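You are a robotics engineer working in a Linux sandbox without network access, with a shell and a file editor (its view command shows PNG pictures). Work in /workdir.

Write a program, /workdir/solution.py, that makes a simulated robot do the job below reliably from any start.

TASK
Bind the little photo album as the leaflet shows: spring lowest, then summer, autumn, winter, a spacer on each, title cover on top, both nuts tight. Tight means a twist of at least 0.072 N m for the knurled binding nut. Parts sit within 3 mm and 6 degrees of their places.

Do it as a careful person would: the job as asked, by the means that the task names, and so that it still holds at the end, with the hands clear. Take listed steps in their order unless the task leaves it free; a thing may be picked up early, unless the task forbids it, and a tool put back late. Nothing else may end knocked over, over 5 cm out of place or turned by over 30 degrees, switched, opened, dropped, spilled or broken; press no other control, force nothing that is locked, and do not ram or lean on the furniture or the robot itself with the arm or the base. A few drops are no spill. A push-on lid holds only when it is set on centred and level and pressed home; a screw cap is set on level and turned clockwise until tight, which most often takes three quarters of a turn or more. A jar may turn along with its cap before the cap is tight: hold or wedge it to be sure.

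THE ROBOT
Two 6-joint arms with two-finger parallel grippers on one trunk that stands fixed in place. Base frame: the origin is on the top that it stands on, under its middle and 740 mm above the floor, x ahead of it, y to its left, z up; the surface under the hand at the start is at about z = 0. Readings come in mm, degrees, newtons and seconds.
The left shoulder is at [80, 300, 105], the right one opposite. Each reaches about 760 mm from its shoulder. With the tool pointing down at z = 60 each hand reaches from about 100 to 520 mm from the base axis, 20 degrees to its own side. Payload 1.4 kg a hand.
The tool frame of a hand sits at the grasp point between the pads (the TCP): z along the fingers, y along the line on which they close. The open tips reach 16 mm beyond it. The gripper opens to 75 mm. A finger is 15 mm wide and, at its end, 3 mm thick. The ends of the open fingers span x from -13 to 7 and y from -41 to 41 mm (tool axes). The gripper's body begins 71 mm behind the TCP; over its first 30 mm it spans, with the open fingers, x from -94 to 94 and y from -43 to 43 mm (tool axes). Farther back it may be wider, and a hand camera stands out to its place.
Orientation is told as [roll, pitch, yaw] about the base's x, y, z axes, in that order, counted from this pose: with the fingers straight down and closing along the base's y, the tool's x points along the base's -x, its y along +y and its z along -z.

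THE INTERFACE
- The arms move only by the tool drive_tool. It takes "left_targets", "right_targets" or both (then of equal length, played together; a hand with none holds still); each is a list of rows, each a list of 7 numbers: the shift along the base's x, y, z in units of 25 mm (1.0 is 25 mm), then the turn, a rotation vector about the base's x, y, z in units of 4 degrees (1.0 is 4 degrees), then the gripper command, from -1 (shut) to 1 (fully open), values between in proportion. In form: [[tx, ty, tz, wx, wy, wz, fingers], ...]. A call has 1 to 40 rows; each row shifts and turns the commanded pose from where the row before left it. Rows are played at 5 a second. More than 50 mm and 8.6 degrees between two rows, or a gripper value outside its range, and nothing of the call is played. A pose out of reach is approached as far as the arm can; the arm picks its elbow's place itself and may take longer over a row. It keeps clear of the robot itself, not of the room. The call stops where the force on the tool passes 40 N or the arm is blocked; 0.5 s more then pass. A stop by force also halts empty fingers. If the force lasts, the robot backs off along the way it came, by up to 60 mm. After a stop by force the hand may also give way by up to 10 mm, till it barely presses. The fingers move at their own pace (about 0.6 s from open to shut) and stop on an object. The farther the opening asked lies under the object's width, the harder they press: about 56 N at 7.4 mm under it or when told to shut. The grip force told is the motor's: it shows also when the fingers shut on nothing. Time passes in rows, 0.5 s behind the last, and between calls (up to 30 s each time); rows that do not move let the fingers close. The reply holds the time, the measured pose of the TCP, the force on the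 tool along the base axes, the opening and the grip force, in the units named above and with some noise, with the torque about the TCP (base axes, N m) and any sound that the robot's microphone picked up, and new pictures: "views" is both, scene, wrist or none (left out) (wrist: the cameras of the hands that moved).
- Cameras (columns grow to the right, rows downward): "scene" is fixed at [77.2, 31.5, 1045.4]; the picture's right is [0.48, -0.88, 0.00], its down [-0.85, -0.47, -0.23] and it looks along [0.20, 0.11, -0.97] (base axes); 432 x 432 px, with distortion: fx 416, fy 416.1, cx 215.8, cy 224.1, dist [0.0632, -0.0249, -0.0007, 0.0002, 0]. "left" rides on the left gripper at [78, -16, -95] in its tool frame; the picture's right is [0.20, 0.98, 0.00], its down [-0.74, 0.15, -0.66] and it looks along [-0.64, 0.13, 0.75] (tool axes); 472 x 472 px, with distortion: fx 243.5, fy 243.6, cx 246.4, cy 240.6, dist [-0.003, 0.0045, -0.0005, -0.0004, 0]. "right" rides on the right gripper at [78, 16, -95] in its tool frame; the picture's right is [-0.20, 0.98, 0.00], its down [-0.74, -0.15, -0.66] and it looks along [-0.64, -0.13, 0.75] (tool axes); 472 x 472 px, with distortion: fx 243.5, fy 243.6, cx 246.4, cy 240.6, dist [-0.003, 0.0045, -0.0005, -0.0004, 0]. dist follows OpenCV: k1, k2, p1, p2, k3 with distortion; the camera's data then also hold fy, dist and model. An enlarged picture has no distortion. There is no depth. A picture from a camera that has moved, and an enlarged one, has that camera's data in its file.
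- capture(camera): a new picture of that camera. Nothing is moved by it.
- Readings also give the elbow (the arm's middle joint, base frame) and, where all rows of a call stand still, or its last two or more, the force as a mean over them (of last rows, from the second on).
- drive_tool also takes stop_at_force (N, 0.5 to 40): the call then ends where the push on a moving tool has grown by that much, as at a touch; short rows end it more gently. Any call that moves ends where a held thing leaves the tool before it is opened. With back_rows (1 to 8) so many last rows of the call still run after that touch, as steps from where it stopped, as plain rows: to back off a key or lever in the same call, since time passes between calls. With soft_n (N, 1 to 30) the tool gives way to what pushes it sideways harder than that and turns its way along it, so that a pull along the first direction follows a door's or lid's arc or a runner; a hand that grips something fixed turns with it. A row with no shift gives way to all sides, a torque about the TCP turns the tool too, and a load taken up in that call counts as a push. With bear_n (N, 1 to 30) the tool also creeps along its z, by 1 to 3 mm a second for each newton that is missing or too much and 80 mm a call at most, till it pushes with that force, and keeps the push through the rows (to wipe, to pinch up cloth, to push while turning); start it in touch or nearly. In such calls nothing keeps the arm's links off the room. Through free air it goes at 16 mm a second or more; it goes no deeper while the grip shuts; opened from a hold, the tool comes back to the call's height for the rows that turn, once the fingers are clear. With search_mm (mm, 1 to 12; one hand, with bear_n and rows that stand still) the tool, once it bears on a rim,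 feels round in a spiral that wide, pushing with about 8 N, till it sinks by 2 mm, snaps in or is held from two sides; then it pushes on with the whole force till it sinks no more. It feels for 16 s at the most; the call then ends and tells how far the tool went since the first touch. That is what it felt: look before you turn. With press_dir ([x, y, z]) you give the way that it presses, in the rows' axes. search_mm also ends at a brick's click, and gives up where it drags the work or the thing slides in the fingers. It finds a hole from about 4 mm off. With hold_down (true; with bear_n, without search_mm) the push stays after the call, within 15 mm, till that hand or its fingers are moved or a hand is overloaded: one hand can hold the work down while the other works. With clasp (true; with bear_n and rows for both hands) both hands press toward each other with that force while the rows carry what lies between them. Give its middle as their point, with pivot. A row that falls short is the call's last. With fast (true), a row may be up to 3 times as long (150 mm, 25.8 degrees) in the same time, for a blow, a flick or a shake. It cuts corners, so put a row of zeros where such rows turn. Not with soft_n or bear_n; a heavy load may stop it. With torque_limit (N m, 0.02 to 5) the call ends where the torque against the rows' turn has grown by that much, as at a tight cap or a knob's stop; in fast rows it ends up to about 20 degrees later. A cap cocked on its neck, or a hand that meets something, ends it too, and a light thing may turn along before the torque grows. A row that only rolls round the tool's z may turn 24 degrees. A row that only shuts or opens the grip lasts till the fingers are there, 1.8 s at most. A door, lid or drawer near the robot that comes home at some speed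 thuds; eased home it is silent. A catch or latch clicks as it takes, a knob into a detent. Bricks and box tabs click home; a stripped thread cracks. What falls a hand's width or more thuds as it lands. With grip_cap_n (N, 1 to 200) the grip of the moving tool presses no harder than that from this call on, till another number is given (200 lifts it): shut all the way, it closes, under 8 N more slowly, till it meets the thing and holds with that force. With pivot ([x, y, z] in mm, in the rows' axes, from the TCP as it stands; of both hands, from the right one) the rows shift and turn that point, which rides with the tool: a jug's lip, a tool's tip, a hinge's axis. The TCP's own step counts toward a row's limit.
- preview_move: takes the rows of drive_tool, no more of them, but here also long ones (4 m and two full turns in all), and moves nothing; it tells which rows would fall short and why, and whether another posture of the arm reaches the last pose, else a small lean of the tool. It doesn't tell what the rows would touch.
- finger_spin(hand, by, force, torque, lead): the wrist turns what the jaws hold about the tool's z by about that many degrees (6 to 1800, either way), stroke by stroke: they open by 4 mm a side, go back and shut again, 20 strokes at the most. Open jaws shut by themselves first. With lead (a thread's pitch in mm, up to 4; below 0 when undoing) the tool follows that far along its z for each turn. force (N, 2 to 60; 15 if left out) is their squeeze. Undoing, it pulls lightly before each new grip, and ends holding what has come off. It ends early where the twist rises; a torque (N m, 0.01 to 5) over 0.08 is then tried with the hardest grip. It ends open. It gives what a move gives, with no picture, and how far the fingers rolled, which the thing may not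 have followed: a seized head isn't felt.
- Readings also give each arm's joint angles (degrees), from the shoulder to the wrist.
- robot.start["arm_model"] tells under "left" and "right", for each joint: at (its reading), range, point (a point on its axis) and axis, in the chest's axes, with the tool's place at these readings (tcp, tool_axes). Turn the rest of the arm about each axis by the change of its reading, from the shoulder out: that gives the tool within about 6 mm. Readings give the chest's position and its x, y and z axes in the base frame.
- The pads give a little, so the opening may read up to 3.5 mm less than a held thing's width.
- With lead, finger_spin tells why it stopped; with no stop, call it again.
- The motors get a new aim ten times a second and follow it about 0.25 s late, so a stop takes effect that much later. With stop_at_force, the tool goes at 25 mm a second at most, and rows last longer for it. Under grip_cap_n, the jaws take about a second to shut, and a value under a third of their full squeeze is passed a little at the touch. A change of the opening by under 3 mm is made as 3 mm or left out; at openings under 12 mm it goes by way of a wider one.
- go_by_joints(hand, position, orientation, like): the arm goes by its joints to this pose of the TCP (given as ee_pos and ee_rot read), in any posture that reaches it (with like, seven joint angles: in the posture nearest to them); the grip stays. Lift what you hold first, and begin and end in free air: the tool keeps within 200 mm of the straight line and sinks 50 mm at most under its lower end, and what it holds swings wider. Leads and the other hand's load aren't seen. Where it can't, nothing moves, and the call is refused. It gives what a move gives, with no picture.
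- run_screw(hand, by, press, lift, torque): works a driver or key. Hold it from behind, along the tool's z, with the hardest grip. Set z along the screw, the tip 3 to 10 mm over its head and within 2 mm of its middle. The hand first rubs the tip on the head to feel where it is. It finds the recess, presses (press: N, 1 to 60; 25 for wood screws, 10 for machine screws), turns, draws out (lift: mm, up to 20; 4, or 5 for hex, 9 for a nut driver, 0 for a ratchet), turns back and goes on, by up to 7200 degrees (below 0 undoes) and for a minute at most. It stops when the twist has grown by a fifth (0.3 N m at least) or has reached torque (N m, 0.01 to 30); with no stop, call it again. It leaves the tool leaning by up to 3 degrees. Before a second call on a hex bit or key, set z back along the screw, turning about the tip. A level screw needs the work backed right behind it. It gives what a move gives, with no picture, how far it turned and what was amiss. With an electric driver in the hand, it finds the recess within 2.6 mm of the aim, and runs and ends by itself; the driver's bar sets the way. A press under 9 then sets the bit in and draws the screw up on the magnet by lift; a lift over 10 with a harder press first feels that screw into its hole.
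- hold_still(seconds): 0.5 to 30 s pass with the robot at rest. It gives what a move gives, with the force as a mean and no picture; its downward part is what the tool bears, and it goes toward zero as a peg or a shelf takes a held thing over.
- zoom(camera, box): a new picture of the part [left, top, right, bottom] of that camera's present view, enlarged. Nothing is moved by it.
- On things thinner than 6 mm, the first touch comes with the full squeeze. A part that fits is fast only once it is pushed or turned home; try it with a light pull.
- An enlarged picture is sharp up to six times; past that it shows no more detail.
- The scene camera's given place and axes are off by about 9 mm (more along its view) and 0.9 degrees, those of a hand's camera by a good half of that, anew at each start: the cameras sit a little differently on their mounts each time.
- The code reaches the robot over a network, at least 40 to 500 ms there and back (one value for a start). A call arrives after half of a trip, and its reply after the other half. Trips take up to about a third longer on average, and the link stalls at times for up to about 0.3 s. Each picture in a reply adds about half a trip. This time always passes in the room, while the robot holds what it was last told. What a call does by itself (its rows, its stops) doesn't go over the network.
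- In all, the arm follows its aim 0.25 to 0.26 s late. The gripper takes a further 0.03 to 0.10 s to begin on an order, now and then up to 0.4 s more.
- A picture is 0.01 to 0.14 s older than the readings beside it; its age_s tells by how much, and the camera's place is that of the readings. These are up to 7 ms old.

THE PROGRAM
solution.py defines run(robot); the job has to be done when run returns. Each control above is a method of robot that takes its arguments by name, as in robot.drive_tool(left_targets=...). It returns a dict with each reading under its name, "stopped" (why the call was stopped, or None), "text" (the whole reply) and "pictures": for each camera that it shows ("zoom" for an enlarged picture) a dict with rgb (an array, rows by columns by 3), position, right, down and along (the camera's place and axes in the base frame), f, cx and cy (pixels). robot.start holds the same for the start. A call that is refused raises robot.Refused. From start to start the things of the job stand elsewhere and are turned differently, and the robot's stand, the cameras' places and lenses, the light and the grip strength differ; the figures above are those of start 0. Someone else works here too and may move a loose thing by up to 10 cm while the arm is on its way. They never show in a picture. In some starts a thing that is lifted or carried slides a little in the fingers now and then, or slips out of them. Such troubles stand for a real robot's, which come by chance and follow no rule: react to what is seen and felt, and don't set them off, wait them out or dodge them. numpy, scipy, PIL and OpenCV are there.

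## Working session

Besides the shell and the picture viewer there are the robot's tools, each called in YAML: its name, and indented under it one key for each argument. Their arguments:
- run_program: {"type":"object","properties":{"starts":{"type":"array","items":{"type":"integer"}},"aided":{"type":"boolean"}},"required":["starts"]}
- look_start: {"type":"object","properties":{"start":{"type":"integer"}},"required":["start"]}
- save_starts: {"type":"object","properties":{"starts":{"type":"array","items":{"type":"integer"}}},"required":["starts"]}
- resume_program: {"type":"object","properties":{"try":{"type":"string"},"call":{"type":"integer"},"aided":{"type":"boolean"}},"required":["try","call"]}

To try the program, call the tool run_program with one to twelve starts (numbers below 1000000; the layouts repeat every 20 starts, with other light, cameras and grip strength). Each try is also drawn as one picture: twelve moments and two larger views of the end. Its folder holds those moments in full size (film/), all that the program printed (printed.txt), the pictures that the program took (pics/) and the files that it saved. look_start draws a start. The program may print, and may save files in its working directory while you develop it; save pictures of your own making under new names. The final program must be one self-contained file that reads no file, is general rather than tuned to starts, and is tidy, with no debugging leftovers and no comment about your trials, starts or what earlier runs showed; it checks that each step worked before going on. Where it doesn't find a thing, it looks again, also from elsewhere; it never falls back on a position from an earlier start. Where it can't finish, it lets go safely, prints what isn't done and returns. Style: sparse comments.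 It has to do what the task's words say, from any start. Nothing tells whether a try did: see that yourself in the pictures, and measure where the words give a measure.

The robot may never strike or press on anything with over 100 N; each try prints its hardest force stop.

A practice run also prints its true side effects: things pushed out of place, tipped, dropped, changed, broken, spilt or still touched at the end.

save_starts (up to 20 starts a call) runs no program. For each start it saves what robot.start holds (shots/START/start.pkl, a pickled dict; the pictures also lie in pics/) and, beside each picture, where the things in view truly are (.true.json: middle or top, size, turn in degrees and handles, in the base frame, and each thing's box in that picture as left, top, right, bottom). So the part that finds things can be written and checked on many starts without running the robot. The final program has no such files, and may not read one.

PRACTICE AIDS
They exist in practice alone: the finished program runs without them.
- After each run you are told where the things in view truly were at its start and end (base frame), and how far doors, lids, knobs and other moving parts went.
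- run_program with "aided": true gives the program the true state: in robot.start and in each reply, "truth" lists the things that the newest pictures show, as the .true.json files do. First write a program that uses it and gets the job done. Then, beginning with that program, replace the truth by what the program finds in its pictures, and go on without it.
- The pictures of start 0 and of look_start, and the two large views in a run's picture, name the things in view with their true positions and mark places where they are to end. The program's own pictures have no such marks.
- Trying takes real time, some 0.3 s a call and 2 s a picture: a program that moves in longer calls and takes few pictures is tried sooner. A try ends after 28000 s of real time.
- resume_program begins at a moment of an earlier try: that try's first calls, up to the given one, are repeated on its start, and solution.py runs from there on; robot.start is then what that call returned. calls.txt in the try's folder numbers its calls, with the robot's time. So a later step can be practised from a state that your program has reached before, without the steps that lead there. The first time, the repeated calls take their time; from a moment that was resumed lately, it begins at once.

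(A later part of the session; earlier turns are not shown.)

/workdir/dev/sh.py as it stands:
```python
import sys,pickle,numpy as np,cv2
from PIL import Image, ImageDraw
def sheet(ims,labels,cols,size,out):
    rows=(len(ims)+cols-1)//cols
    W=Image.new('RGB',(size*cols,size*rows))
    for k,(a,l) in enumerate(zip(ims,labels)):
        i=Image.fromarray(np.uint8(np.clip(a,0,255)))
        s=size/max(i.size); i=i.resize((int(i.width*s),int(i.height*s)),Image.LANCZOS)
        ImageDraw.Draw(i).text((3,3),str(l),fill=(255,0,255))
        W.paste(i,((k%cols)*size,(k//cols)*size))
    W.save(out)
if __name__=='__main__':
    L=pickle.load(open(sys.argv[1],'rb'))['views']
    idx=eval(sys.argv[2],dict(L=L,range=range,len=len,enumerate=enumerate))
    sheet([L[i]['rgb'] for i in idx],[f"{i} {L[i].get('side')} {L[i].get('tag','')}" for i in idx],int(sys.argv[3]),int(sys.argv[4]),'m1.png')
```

```bash
cd /workdir; grep -n "class Binder" solution.py; sed -n "$(grep -n 'class Binder' solution.py | cut -d: -f1),\$p" solution.py
```

```text
1345:class Binder(Stacker):
class Binder(Stacker):
    """Screws the nuts on the posts. A nut's z points to the end that is taken for its top."""

    def top_end(self, view, nut):
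        """Both ends look alike, but a nut that has toppled off a board points away from it."""
        beside = [[apply(nut, (0, y, sign * z)) * [1, 1, 0] + [0, 0, MAT_Z] for y in (-8, 0, 8) for z in (18, 22, 26)]
                  for sign in (-1, 1)]
        behind, before = is_blue(view.at(np.array([view.pixels(np.array(points)) for points in beside]))).mean(1)
        vote = nut[2, 2] if stands(nut) else behind - before
        if self.last_nut is not None:
            vote += (3 if apart(nut, self.last_nut) < 30 else 0.2) * nut[:3, 2] @ self.last_nut[:3, 2]
        self.last_nut = nut if vote > 0 else nut @ FLIP
        return self.last_nut

    def inspect(self, rough):
        """A nut's pose from a close look, and that picture."""
        fits = []
        for skip in (0, 2, 5):
            arm = self.approach(rough[:3, 3], (190, 230, 280), skip, 30)
            view = arm and arm.look(rough[:3, 3], 2.5)
            middle = arm and spot_near(view, rough, 30)
            if middle is not None:
                fits.append((*pose_nut(view, middle), view))
            if fits and fits[-1][1] > 0.7 or skip and not fits:
                break
        nut, share, view = max(fits, key=lambda fit: fit[1], default=(None, 0, None))
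        if share < 0.55:
            self.misses.append(rough)
            raise Lost(rough)
        return self.top_end(view, nut), view

    def grazes(self, tool):
        """Whether the fingers' sloping backs would touch the album or its posts."""
        x, y, z = apply(inv(self.jig) @ tool, FINGER_BACKS).T
        over = (np.abs(x) < HALF_WIDTH + 4) & (np.abs(y + 63) < PAGE_LENGTH / 2 + 4)
        return (over & (z < POST_Z + np.where(y > -MARGIN - 3, 10, -3))).any()

    def crowding(self, view, nut, tools):
        """For each grip, how far the open fingers come too near a board's edge, a block, a post or the other nut."""
        half, step = 45, 0.75
        points, rgb, seen = view.from_above(np.r_[nut[:2, 3], MAT_Z], half, step)
        mat = cv2.morphologyEx(np.uint8(is_blue(rgb) & seen), cv2.MORPH_OPEN, np.ones((3, 3), np.uint8))
        to_board = step * cv2.distanceTransform(1 - mat, cv2.DIST_L2, 5) - MAT_BORDER
        others = [other[:3, 3] for other in self.known["nut"]] + list(apply(self.jig, POSTS))
        costs = []
        for tool in tools:
            fingers = apply(tool, FINGER_ENDS)
            i, j = np.rint((fingers - points[0, 0])[:, :2] / step).astype(int).T
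            if nut[2, 3] < 11.5:
                cost = 12 * np.max((2.5 - to_board[i, j]) * (fingers[:, 2] < MAT_Z + 2), initial=0)
            else:
                cost = 15 * ((to_board[i, j] > 2 - MAT_BORDER) & seen[i, j]).mean() * (nut[2, 3] < 25)
            gap = min(np.linalg.norm((fingers - other)[:, :2], axis=1).min() for other in others)
            costs.append(cost + 12 * max(0, NUT_R + 2 - gap) + 60 * self.grazes(tool))
        return costs

    def relay_pose(self, arm, screwer, held, blocked=()):
        """The tool's pose that leaves the held nut on the mat as nearly upright as can be, and how it will rest."""
        options = []
        for (x, y), swing, lean in itertools.product(RELAYS, range(-120, 121, 30), LEANS):
            spot = apply(self.jig, (x, y, MAT_Z))
            R = hand(arm.azimuth(spot) + swing, lean)
            top = R @ held[:3, 2]
            tool = frame(spot + [0, 0, middle_height(top)] - R @ held[:3, 3], R)
            rest, fall = falls(top)
            cost = 100 * rest + fall + 0.1 * abs(lean) + 0.05 * abs(swing) + 0.01 * apart(tool, arm.tool())
            cost += 0.2 * max(0, 260 - np.linalg.norm(spot - screwer.base))
            options.append((cost, len(options), tool, rest, spot, np.degrees(np.arctan2(top[1], top[0]))))
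        for _, _, tool, rest, spot, toward in sorted(options):
            regrips = [hand(screwer.azimuth(spot) + 60)]
            if rest == FLAT:
                regrips = [hand(toward + 180, 30), hand(toward, -30)]
            if all(np.linalg.norm(other[:3, 3] - spot) > 45 for other in [*self.known["nut"], *blocked]) \
                    and not self.grazes(tool) and self.ease(arm, [tool]) > 5 \
                    and any(self.ease(screwer, [frame(spot + [0, 0, 3], R)]) > 8 for R in regrips):
                return tool, rest
        return None, None

    def plan_nut(self, view, nut, screwer, failed):
        """The arm and grip for a nut, and whether it can go straight to the post."""
        grips, axis = [], np.degrees(np.arctan2(nut[1, 2], nut[0, 2]))
        for arm in self.arms:
            azimuth = arm.azimuth(nut[:3, 3])
            yaws = azimuth + np.arange(-105, 106, 15) if stands(nut) else axis + np.arange(0, 360, 90)
            for yaw, lean, aside in itertools.product(yaws, LEANS[:5], (0,) if stands(nut) else (0, 3, -3)):
                tool = frame(nut[:3, 3] + aside * nut[:3, 2], hand(yaw, lean)) @ frame((0, 0, NUT_DEPTH))
                rest = min(falls(hand(0, to) @ (inv(tool) @ nut)[:3, 2])[0] for to in LEANS)
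                direct = nut[2, 2] > 0.7 and lean == 0 and arm is screwer
                cost = 30 * (rest + 1 - direct) + 0.2 * abs(lean) + 2 * abs(aside)
                cost += 0.04 * abs(wrap(yaw - azimuth)) + 8 * (lean < 0) * stands(nut)
                cost += sum(25 * (apart(tool, f) < 8 and np.linalg.norm(turn_of(tool @ inv(f))) < 20) for f in failed)
                grips.append((cost, arm, tool, direct, rest))
        costs = np.array([grip[0] for grip in grips]) + self.crowding(view, nut, [grip[2] for grip in grips])
        for k in np.argsort(costs):
            _, arm, tool, direct, rest = grips[k]
            if self.ease(arm, [tool, tool @ frame((0, 0, -30))]) > 3 \
                    and (direct or self.relay_pose(arm, screwer, inv(tool) @ nut)[1] == rest):
                return arm, tool, direct
        self.misses.append(nut)
        raise Lost(nut)

    def refit_nut(self, arm, nut, slack, error_mm):
        view = arm.look(nut[:3, 3], 3)
        pose, share = fit_nut(view, nut, slack, error_mm)
        return pose, share

    def pick_nut(self, arm, nut, tool):
        """Takes the nut; gives its pose in the tool's frame."""
        slack, offset = STANDING if stands(nut) else LYING, (tool - nut)[:3, 3]
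        arm.grip = 0.5
        self.travel(arm, tool @ frame((0, 0, -30)))
        view = arm.look(nut[:3, 3], 2.5)
        places, middle = [nut[:3, 3]], spot_near(view, nut, 25)
        if middle is not None:
            places.append(view.pose[:3, 3] + unit(middle - view.pose[:3, 3]) * apart(view.pose, nut))
        fits = [fit_nut(view, frame(place, nut[:3, :3]), slack, 4) for place in places]
        seen, share = max(fits, key=lambda fit: fit[1])
        if share < 0.55:
            raise Lost(nut)
        if not stands(nut):
            tool = level((0, 0, 0), wrap(2 * (yaw_of(seen) - yaw_of(nut))) / 2) @ tool
        nut, tool = seen, frame(seen[:3, 3] + offset, tool[:3, :3])
        arm.grip = 2 * NUT_OPEN / OPEN - 1
        arm.settle(tool @ frame((0, 0, -14)), 1.5)
        if apart(arm.tool(), tool) > 20 or np.linalg.norm(turn_of(tool @ inv(arm.tool()))) > 5:
            raise Lost(nut)
        for k in range(5):
            seen, share = self.refit_nut(arm, nut, slack / 2, 2.5)
            if share < 0.4:
                raise Lost(nut)
            nut, tool = seen, frame(seen[:3, 3] + offset, tool[:3, :3])
            error = (inv(tool) @ arm.tool())[:3, 3]
            if (np.abs(error) < np.array([0.9, 1.5, 1.0]) + 0.2 * k).all():
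                break
            if np.linalg.norm(error[:2]) > 3.5:
                arm.settle(tool @ frame((0, 0, -14)), 1.5)
            arm.settle(tool, 0.8)
        else:
            raise Lost(nut)
        if not arm.grasp(2 * NUT_R - 0.5, NUT_GRIP_N):
            raise Lost(nut)
        arm.source = arm.tool()
        held = inv(arm.source) @ nut
        arm.move(up(arm.source, 25), 6)
        return self.nut_in_hand(arm, held)

    def nut_in_hand(self, arm, held):
        """The held nut's pose in the tool's frame. Of one held by its ends, only the opening tells."""
        if abs(held[1, 2]) > 0.9 and arm.load:
            return held
        view = arm.look((arm.tool() @ held)[:3, 3], 4)
        for error_mm in (1.5, 4):
            pose, share = fit_nut(view, view.tool @ held, NUT_HELD * error_mm / 1.5, error_mm)
            if share > 0.45:
                return inv(view.tool) @ pose
        raise Lost(view.tool)

    def relay(self, arm, screwer, held):
        """Sets the nut down on the jig's mat; gives its place."""
        self.last_nut, blocked = arm.source @ held, []
        while (tool := self.relay_pose(arm, screwer, held, blocked)[0]) is not None:
            self.travel(arm, up(tool, 12))
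            held = self.nut_in_hand(arm, held)
            nut = tool @ held
            tool = up(tool, MAT_Z + middle_height(nut[:3, 2]) - nut[2, 3])
            arm.settle(up(tool, -0.3), 1.2, 4)
            if (arm.tool() - tool)[2, 3] < 4:
                self.last_nut = nut
                arm.fingers(NUT_OPEN + 4)
                arm.move(arm.tool() @ frame((0, 0, -30)), 6)
                arm.grip = 1.0
                return frame(nut[:3, 3] * [1, 1, 0] + [0, 0, MAT_Z + NUT_H / 2])
            blocked.append(tool)
        raise Lost(arm.tool())

    def fetch(self, screwer, near, rough=None):
        """Gets a nut upright into that hand; gives its pose in the tool's frame."""
        failed = []
        for _ in range(16):
            rough = self.locate("nut", ["nut"], near) if rough is None else rough
            self.forget("nut", rough)
            tool = None
            try:
                nut, view = self.inspect(rough)
                self.forget("nut", nut)
                arm, tool, direct = self.plan_nut(view, nut, screwer, failed)
                held = self.pick_nut(arm, nut, tool)
                if direct and held[2, 2] < -0.99:
                    return held
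                rough = self.relay(arm, screwer, held)
            except Lost as lost:
                failed += [] if tool is None else [tool]
                near, rough = self.let_go(self.busy or screwer, lost.near), None
        raise Failed("no nut could be taken")

    def at_post(self, arm, post, z, yaw=STROKE):
        place = apply(self.jig, post + [0, 0, z])
        return frame(place, hand(arm.azimuth(place) + yaw))

    def screwer(self, post):
        """The arm that has most room to turn at the post."""
        def room(arm):
            tools = [self.at_post(arm, post, POST_Z, yaw) for yaw in (-STROKE, 0, STROKE)]
            return min(self.ease(arm, tools), 10) - 0.01 * np.linalg.norm(tools[0][:3, 3] - arm.base)
        return max(self.arms, key=room)

    def heel(self):
        """A slight lean of the turning hand that keeps the album's far end down."""
        return turn(0.4 * self.jig[:3, 0])

    def aim(self, arm, held, jig, post):
        """The held nut's middle from the post's foot, and the line of sight, along which that is less sure."""
        held, view = self.nut_in_hand(arm, held), arm.look()
        if abs(held[2, 2]) < 0.985:
            raise Lost(view.tool)
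        jig = self.track_jig(view, jig)
        middle, eye = (inv(jig) @ view.tool @ held)[:3, 3], (inv(jig) @ view.pose)[:3, 3]
        return held, jig, middle - post, (eye - middle) / (eye - middle)[2]

    def hover(self, arm, held, jig, post, higher):
        """Brings the bore just over the post's tip; gives the tool's place at which they are in line."""
        upright = self.at_post(arm, post, ON_TIP_Z)[:3, :3]
        for k in range(7):
            held, jig, middle, ray = self.aim(arm, held, jig, post)
            miss = middle + higher * ray - [0, 0, ON_TIP_Z + 4]
            place = arm.tool()[:3, 3] - jig[:3, :3] @ miss
            if np.linalg.norm(miss[:2]) < 0.6 + 0.12 * k and abs(miss[2]) < 1.8:
                return held, jig, place
            if miss[2] < -3.5:
                arm.plumb(arm.tool()[:3, 3], 3 - miss[2])
            else:
                arm.settle(frame(place, upright), 0.5, 4)
        raise Lost(arm.tool())

    def set_on(self, arm, held, post):
        """Presses the nut onto the post's tip and gives it half a turn; False if it slides past the thread."""
        jig, source, higher = self.jig, arm.source, 0.0
        self.travel(arm, self.at_post(arm, post, ON_TIP_Z + 12) @ frame(-held[:3, 3]))
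        for _ in range(5):
            held, jig, place = self.hover(arm, held, jig, post, higher)
            lag = arm.land(place, 4, 5)
            arm.source = arm.tool()
            for turned in (False, True):
                held, jig, middle, ray = self.aim(arm, held, jig, post)
                threaded = middle - ray * (middle[:2] @ ray[:2]) / (ray[:2] @ ray[:2])
                centred = np.linalg.norm(threaded[:2]) < 1.1 + 0.5 * turned
                centred &= abs(threaded[2] - middle[2] - higher) < 3
                if not centred or not SEATED_Z - 2.5 - turned < threaded[2] < SEATED_Z + 1.7:
                    break
                if turned:
                    arm.drive([[0, 0, max(lag - 2, 0), 0, 0, 0], np.zeros(6)])
                    arm.fingers(NUT_OPEN)
                    return True
                arm.twist(arm.tool()[:3, 3], -STROKE, 0, self.heel(), torque_limit=TIGHT_NM)
            if turned:
                arm.twist(arm.tool()[:3, 3], STROKE)
            arm.plumb(arm.tool()[:3, 3], ON_TIP_Z + 5 - middle[2])
            arm.source = source
            if middle[2] + higher < SEATED_Z - 2:
                return False
            if middle[2] > ON_TIP_Z - 2:
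                higher = np.clip(ON_TIP_Z - middle[2], -2, 2)
        raise Lost(arm.tool())

    def on_thread(self, arm, post, z):
        """Turns the open hand back; gives the nut's pose and its height if it sits on the post, else None."""
        tool = self.at_post(arm, post, z - NUT_DEPTH)
        if apart(arm.tool(), tool) > 10:
            arm.grip = 2 * NUT_OPEN / OPEN - 1
            self.travel(arm, up(tool, 22))
        else:
            place = arm.tool()[:3, 3]
            arm.twist(np.r_[place[:2], max(place[2], tool[2, 3])], STROKE)
        jig = self.track_jig(arm.look(), self.jig)
        for guess in (z, z - 2.5, z + 2.5):
            nut, share = self.refit_nut(arm, jig @ frame(post + [0, 0, guess]), ON_THREAD, 3)
            offset = (inv(jig) @ nut)[:3, 3] - post
            if share > 0.55 and np.linalg.norm(offset[:2]) < 2 and offset[2] < SEATED_Z + 2:
                return nut, offset[2]
        return None

    def screw(self, arm, post):
        """Turns the nut down stroke by stroke till, on the cover, its twist has stopped the hand twice."""
        home, z, stops = self.seat(len(ORDER) - 1)[2, 3] + NUT_H / 2, SEATED_Z, 0
        for stroke in range(24):
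            seen = self.on_thread(arm, post, z)
            if seen is None:
                raise Lost(arm.tool())
            nut, z = seen
            if stops >= 2 and z < home + 2.5:
                return
            if stops >= 3 or stroke >= 8 and z > SEATED_Z - 1:
                raise Failed("a nut does not run down its thread")
            tool = frame(nut[:3, 3] - [0, 0, NUT_DEPTH], hand(arm.azimuth(nut[:3, 3]) + STROKE))
            if arm.tool()[2, 3] > POST_Z + 8:
                arm.settle(up(tool, 11), 1.5)
            arm.settle(tool, 1.1, 4)
            arm.source = arm.tool()
            if not arm.grasp(2 * NUT_R - 0.5, TIGHT_GRIP_N if z < SEATED_Z - 1.5 else NUT_GRIP_N):
                raise Lost(nut)
            arm.twist(tool[:3, 3], -STROKE, 4.5, self.heel(), torque_limit=TIGHT_NM)
            stops = stops + 1 if "torque" in arm.stop else 0
            arm.fingers(NUT_OPEN)
        raise Failed("a nut does not come tight")

    def put_on(self, arm, post, near):
        """Starts a nut on the post, turning it over if it does not catch."""
        rough = None
        for _ in range(5):
            held = self.fetch(arm, near, rough)
            if self.set_on(arm, held, post):
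                return
            rough = self.relay(arm, arm, held @ FLIP)
        raise Failed("a nut does not catch on its thread")

    def fasten(self, post):
        arm, near = self.screwer(post), None
        for _ in range(6):
            try:
                if near is None or self.on_thread(arm, post, SEATED_Z - 2) is None:
                    self.put_on(arm, post, near)
                self.screw(arm, post)
                self.nutted += 1
                return self.let_go(arm, None)
            except Lost as lost:
                near = self.recover(lost)
        raise Failed("a nut could not be put on")

    def shove(self, arm, edge, heading, by):
        """Pushes the album along by a point of its cover's edge, with the side of the shut fingers."""
        way = turn((0, 0, heading))[:, 0]
        tools = [self.jig @ frame(edge - 9 * way - [0, 0, 6], hand(heading + yaw)) for yaw in (90, -90)]
        tool = max(tools, key=lambda tool: min(self.ease(arm, [tool]), 10))
        self.travel(arm, up(tool, 25))
        arm.fingers(0)
        arm.settle(up(tool, 12), 1.5)
        arm.settle(tool, 1.5)
        arm.settle(frame((6.5 + by) * self.jig[:3, :3] @ way) @ tool, 0.8)
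        arm.settle(tool, 2)
        self.rise(arm)
        arm.fingers(OPEN)

    def look_over(self):
        """Turning the nuts may swing the album's far end onto a block; it is pushed back till it drops."""
        arm, last = self.busy, len(ORDER) - 1
        for pushes in range(5):
            seen = self.see_layer(arm, last, False, -50)
            if seen is None:
                raise Failed("the cover is not seen in its place")
            aside, _, z = apply(seen, (0, -100, 0))
            if z < self.seat(last)[2, 3] + 1.1:
                return
            if pushes == 4:
                raise Failed("the album does not lie flat")
            if abs(aside) > 1.2:
                edge = np.copysign(HALF_WIDTH, aside), -100, 0
                self.shove(arm, apply(seen, edge), 180 * (aside > 0), abs(aside) + 2)
            else:
                self.shove(arm, apply(seen, (0, far_end("title"), 0)), 90, 3.5)


def run(robot):
    binder = Binder(robot)
    steps = [("calibration", binder.prepare)]
    steps += [(f"layer {k + 1} ({kind})", functools.partial(binder.stack, k)) for k, kind in enumerate(ORDER)]
    steps += [(f"nut {k + 1}", functools.partial(binder.fasten, post)) for k, post in enumerate(POSTS)]
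    steps += [("last check", binder.look_over)]
    for k, (_, step) in enumerate(steps):
        try:
            step()
        except Exception as trouble:
            print("Not done:", ", ".join(name for name, _ in steps[k:]), "-", trouble)
            break
    else:
        print("The album is bound and both nuts are tight.")
    for arm in sorted(binder.arms, key=lambda arm: arm is not binder.busy):
        try:
            binder.let_go(arm, None)
            binder.park(arm)
        except (Lost, robot.Refused):
            print(f"The {arm.side} arm could not be parked.")
```

View /workdir/runs/054_start402/film.png

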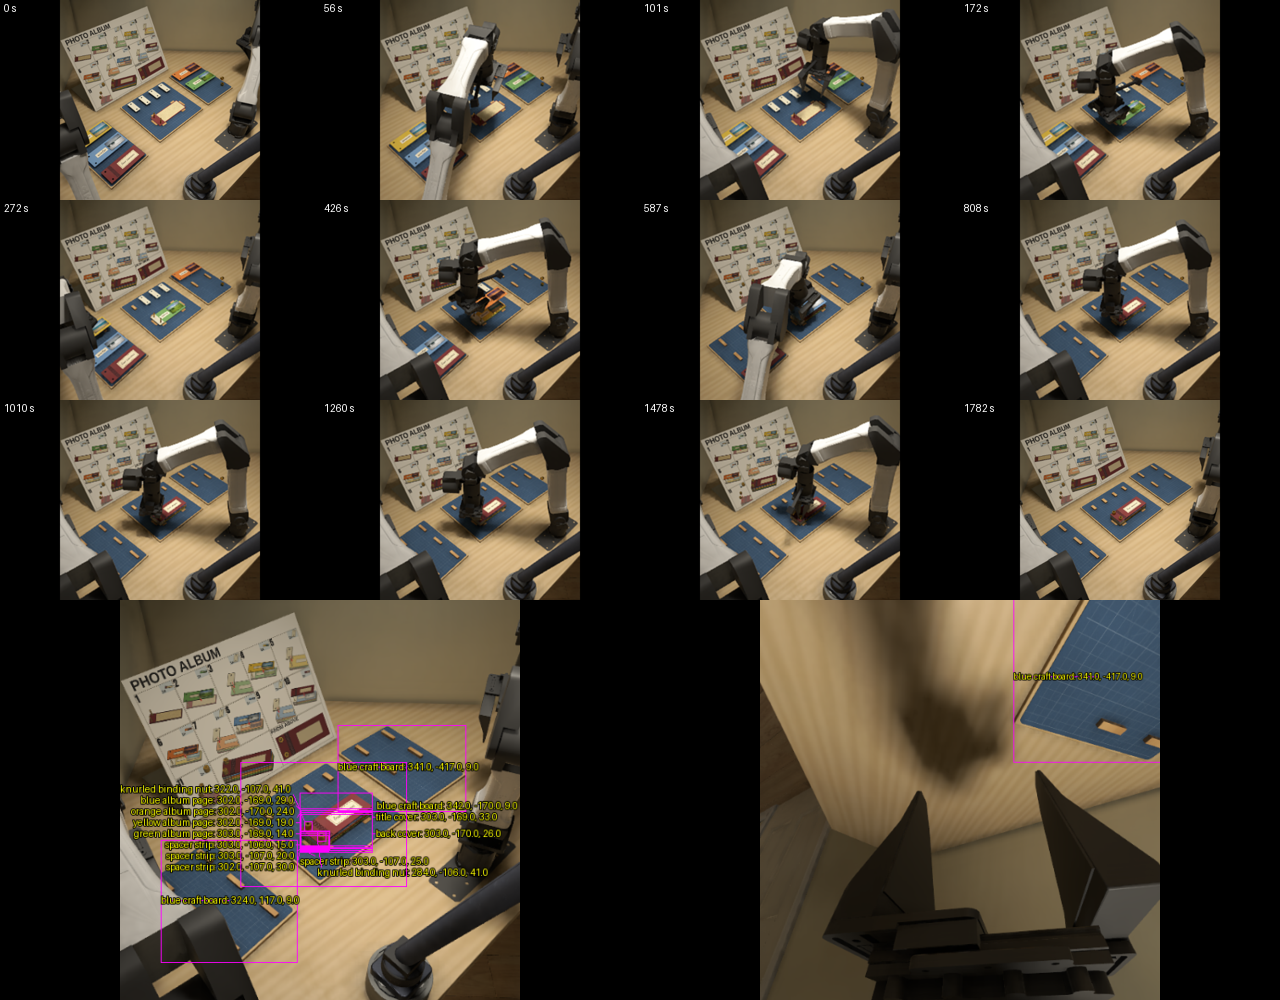

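```bash
cd /workdir; cat dev/last.py; ls runs/054_start402/pics | grep png | wc -l; for d in runs/054_*; do echo "$d scene pics: $(ls $d/pics | grep -c 'scene.png')  all: $(ls $d/pics | grep -c png)"; done; grep -n "slipped" -B14 -A8 solution.py | sed -n 1,80p
```

```text
import sys,glob,cv2,numpy as np
from sh import sheet
P=sorted(glob.glob(f'../runs/{sys.argv[1]}/pics/*.png'),key=lambda s:int(s.split('/')[-1].split('_')[0]))
P=eval('P'+sys.argv[2])
sheet([cv2.imread(p)[...,::-1].astype(np.float32) for p in P],[p.split('/')[-1][:-4] for p in P],int(sys.argv[3]),int(sys.argv[4]),'m1.png')
271
runs/054_start400 scene pics: 1  all: 251
runs/054_start401 scene pics: 1  all: 225
runs/054_start402 scene pics: 1  all: 271
runs/054_start403 scene pics: 1  all: 237
runs/054_start404 scene pics: 1  all: 230
runs/054_start405 scene pics: 1  all: 254
runs/054_start406 scene pics: 1  all: 238
runs/054_start407 scene pics: 1  all: 229
runs/054_start408 scene pics: 1  all: 241
runs/054_start409 scene pics: 1  all: 246
runs/054_start410 scene pics: 1  all: 236
runs/054_start411 scene pics: 1  all: 235
738-                            np.zeros(3))
739-        if np.abs(fit.fun).max() > 1.8 * view.zoom or np.linalg.norm(fit.x) > 25:
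740-            return False
741-        self.tips = self.tips @ frame(fit.x)
742-        return True
743-
744-    def drive(self, steps, **options):
745-        rows = [[*(np.asarray(s[:3]) / 25).tolist(), *(np.asarray(s[3:]) / 4).tolist(), self.grip] for s in steps]
746-        for k in range(0, len(rows), 40):
747-            self.take(self.robot.drive_tool(**{f"{self.side}_targets": rows[k:k + 40]}, **options))
748-            self.stop = self.reading["stopped"] or ""
749-            if self.stop:
750-                self.take(self.robot.hold_still(seconds=1))
751-            if self.load and self.read("grip_width") < 0.6 * self.load:
752:                print(f"What the {self.side} hand held has slipped out; looking for it.")
753-                self.load = None
754-                raise Lost(self.tool())
755-            if self.stop:
756-                return False
757-        return True
758-
759-    def fingers(self, width):
760-        self.grip, self.load = float(np.clip(2 * width / OPEN - 1, -1, 1)), None
```

```bash
cd /workdir/dev; python3 last.py 054_start402 "[-125::2]" 9 170
```

```text
(no output)
```

View /workdir/dev/m1.png

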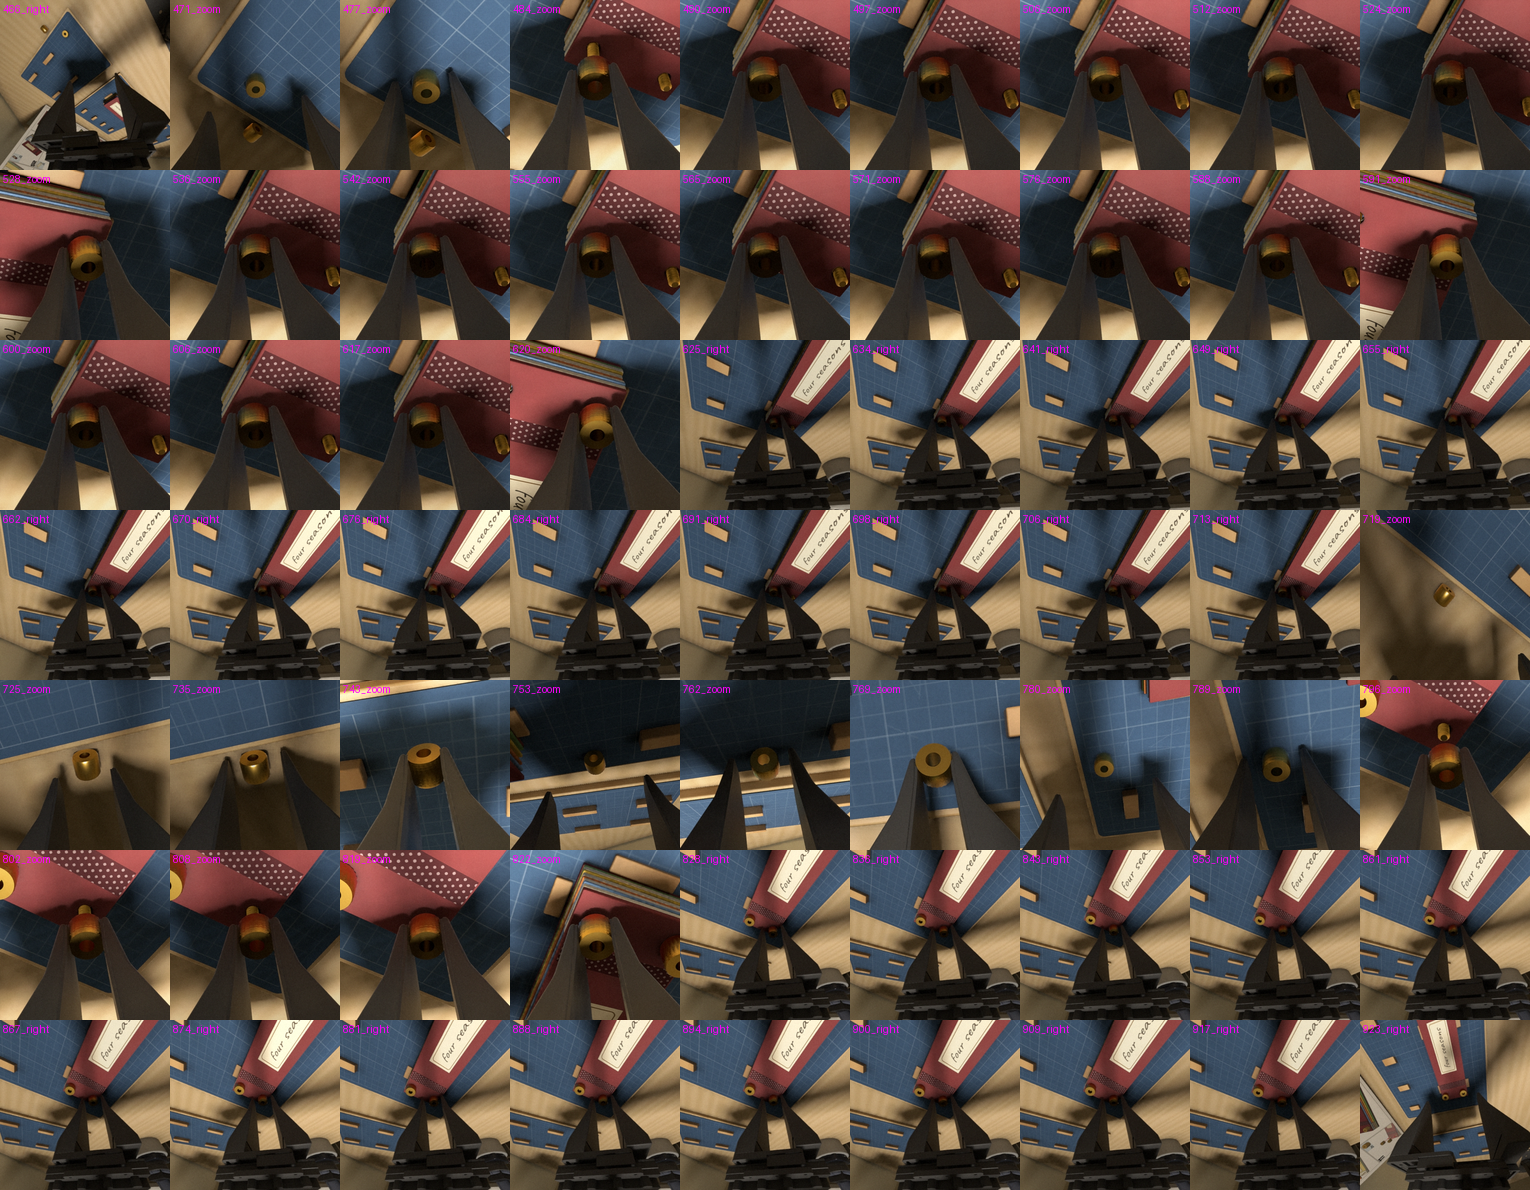

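```bash
cd /workdir; md5sum solution.py runs/054_start4*/solution.py | awk '{print $1}' | sort | uniq -c; python3 -m py_compile solution.py && echo compiles; grep -n "^import\|^from" solution.py; grep -n "print(" solution.py; grep -n "#" solution.py; grep -niE "debug|trial|truth|earlier run|\bstart [0-9]" solution.py
```

```text
     13 d5fe5193c921fd59f17ae58dfecb0af1
compiles
7:import functools
8:import itertools
10:import cv2
11:import numpy as np
12:from scipy.optimize import least_squares
13:from scipy.spatial.transform import Rotation
752:                print(f"What the {self.side} hand held has slipped out; looking for it.")
1716:            print("Not done:", ", ".join(name for name, _ in steps[k:]), "-", trouble)
1719:        print("The album is bound and both nuts are tight.")
1725:            print(f"The {arm.side} arm could not be parked.")
15:# A part's frame lies between its holes on its top face, with y toward the bound end.
16:# The jig's frame lies between the posts at table height, with the same axes.
454:# A nut's frame lies at its middle with z along the bore; on a lying nut, x points down.
585:# The tool frame here lies between the very ends of the fingers.
```

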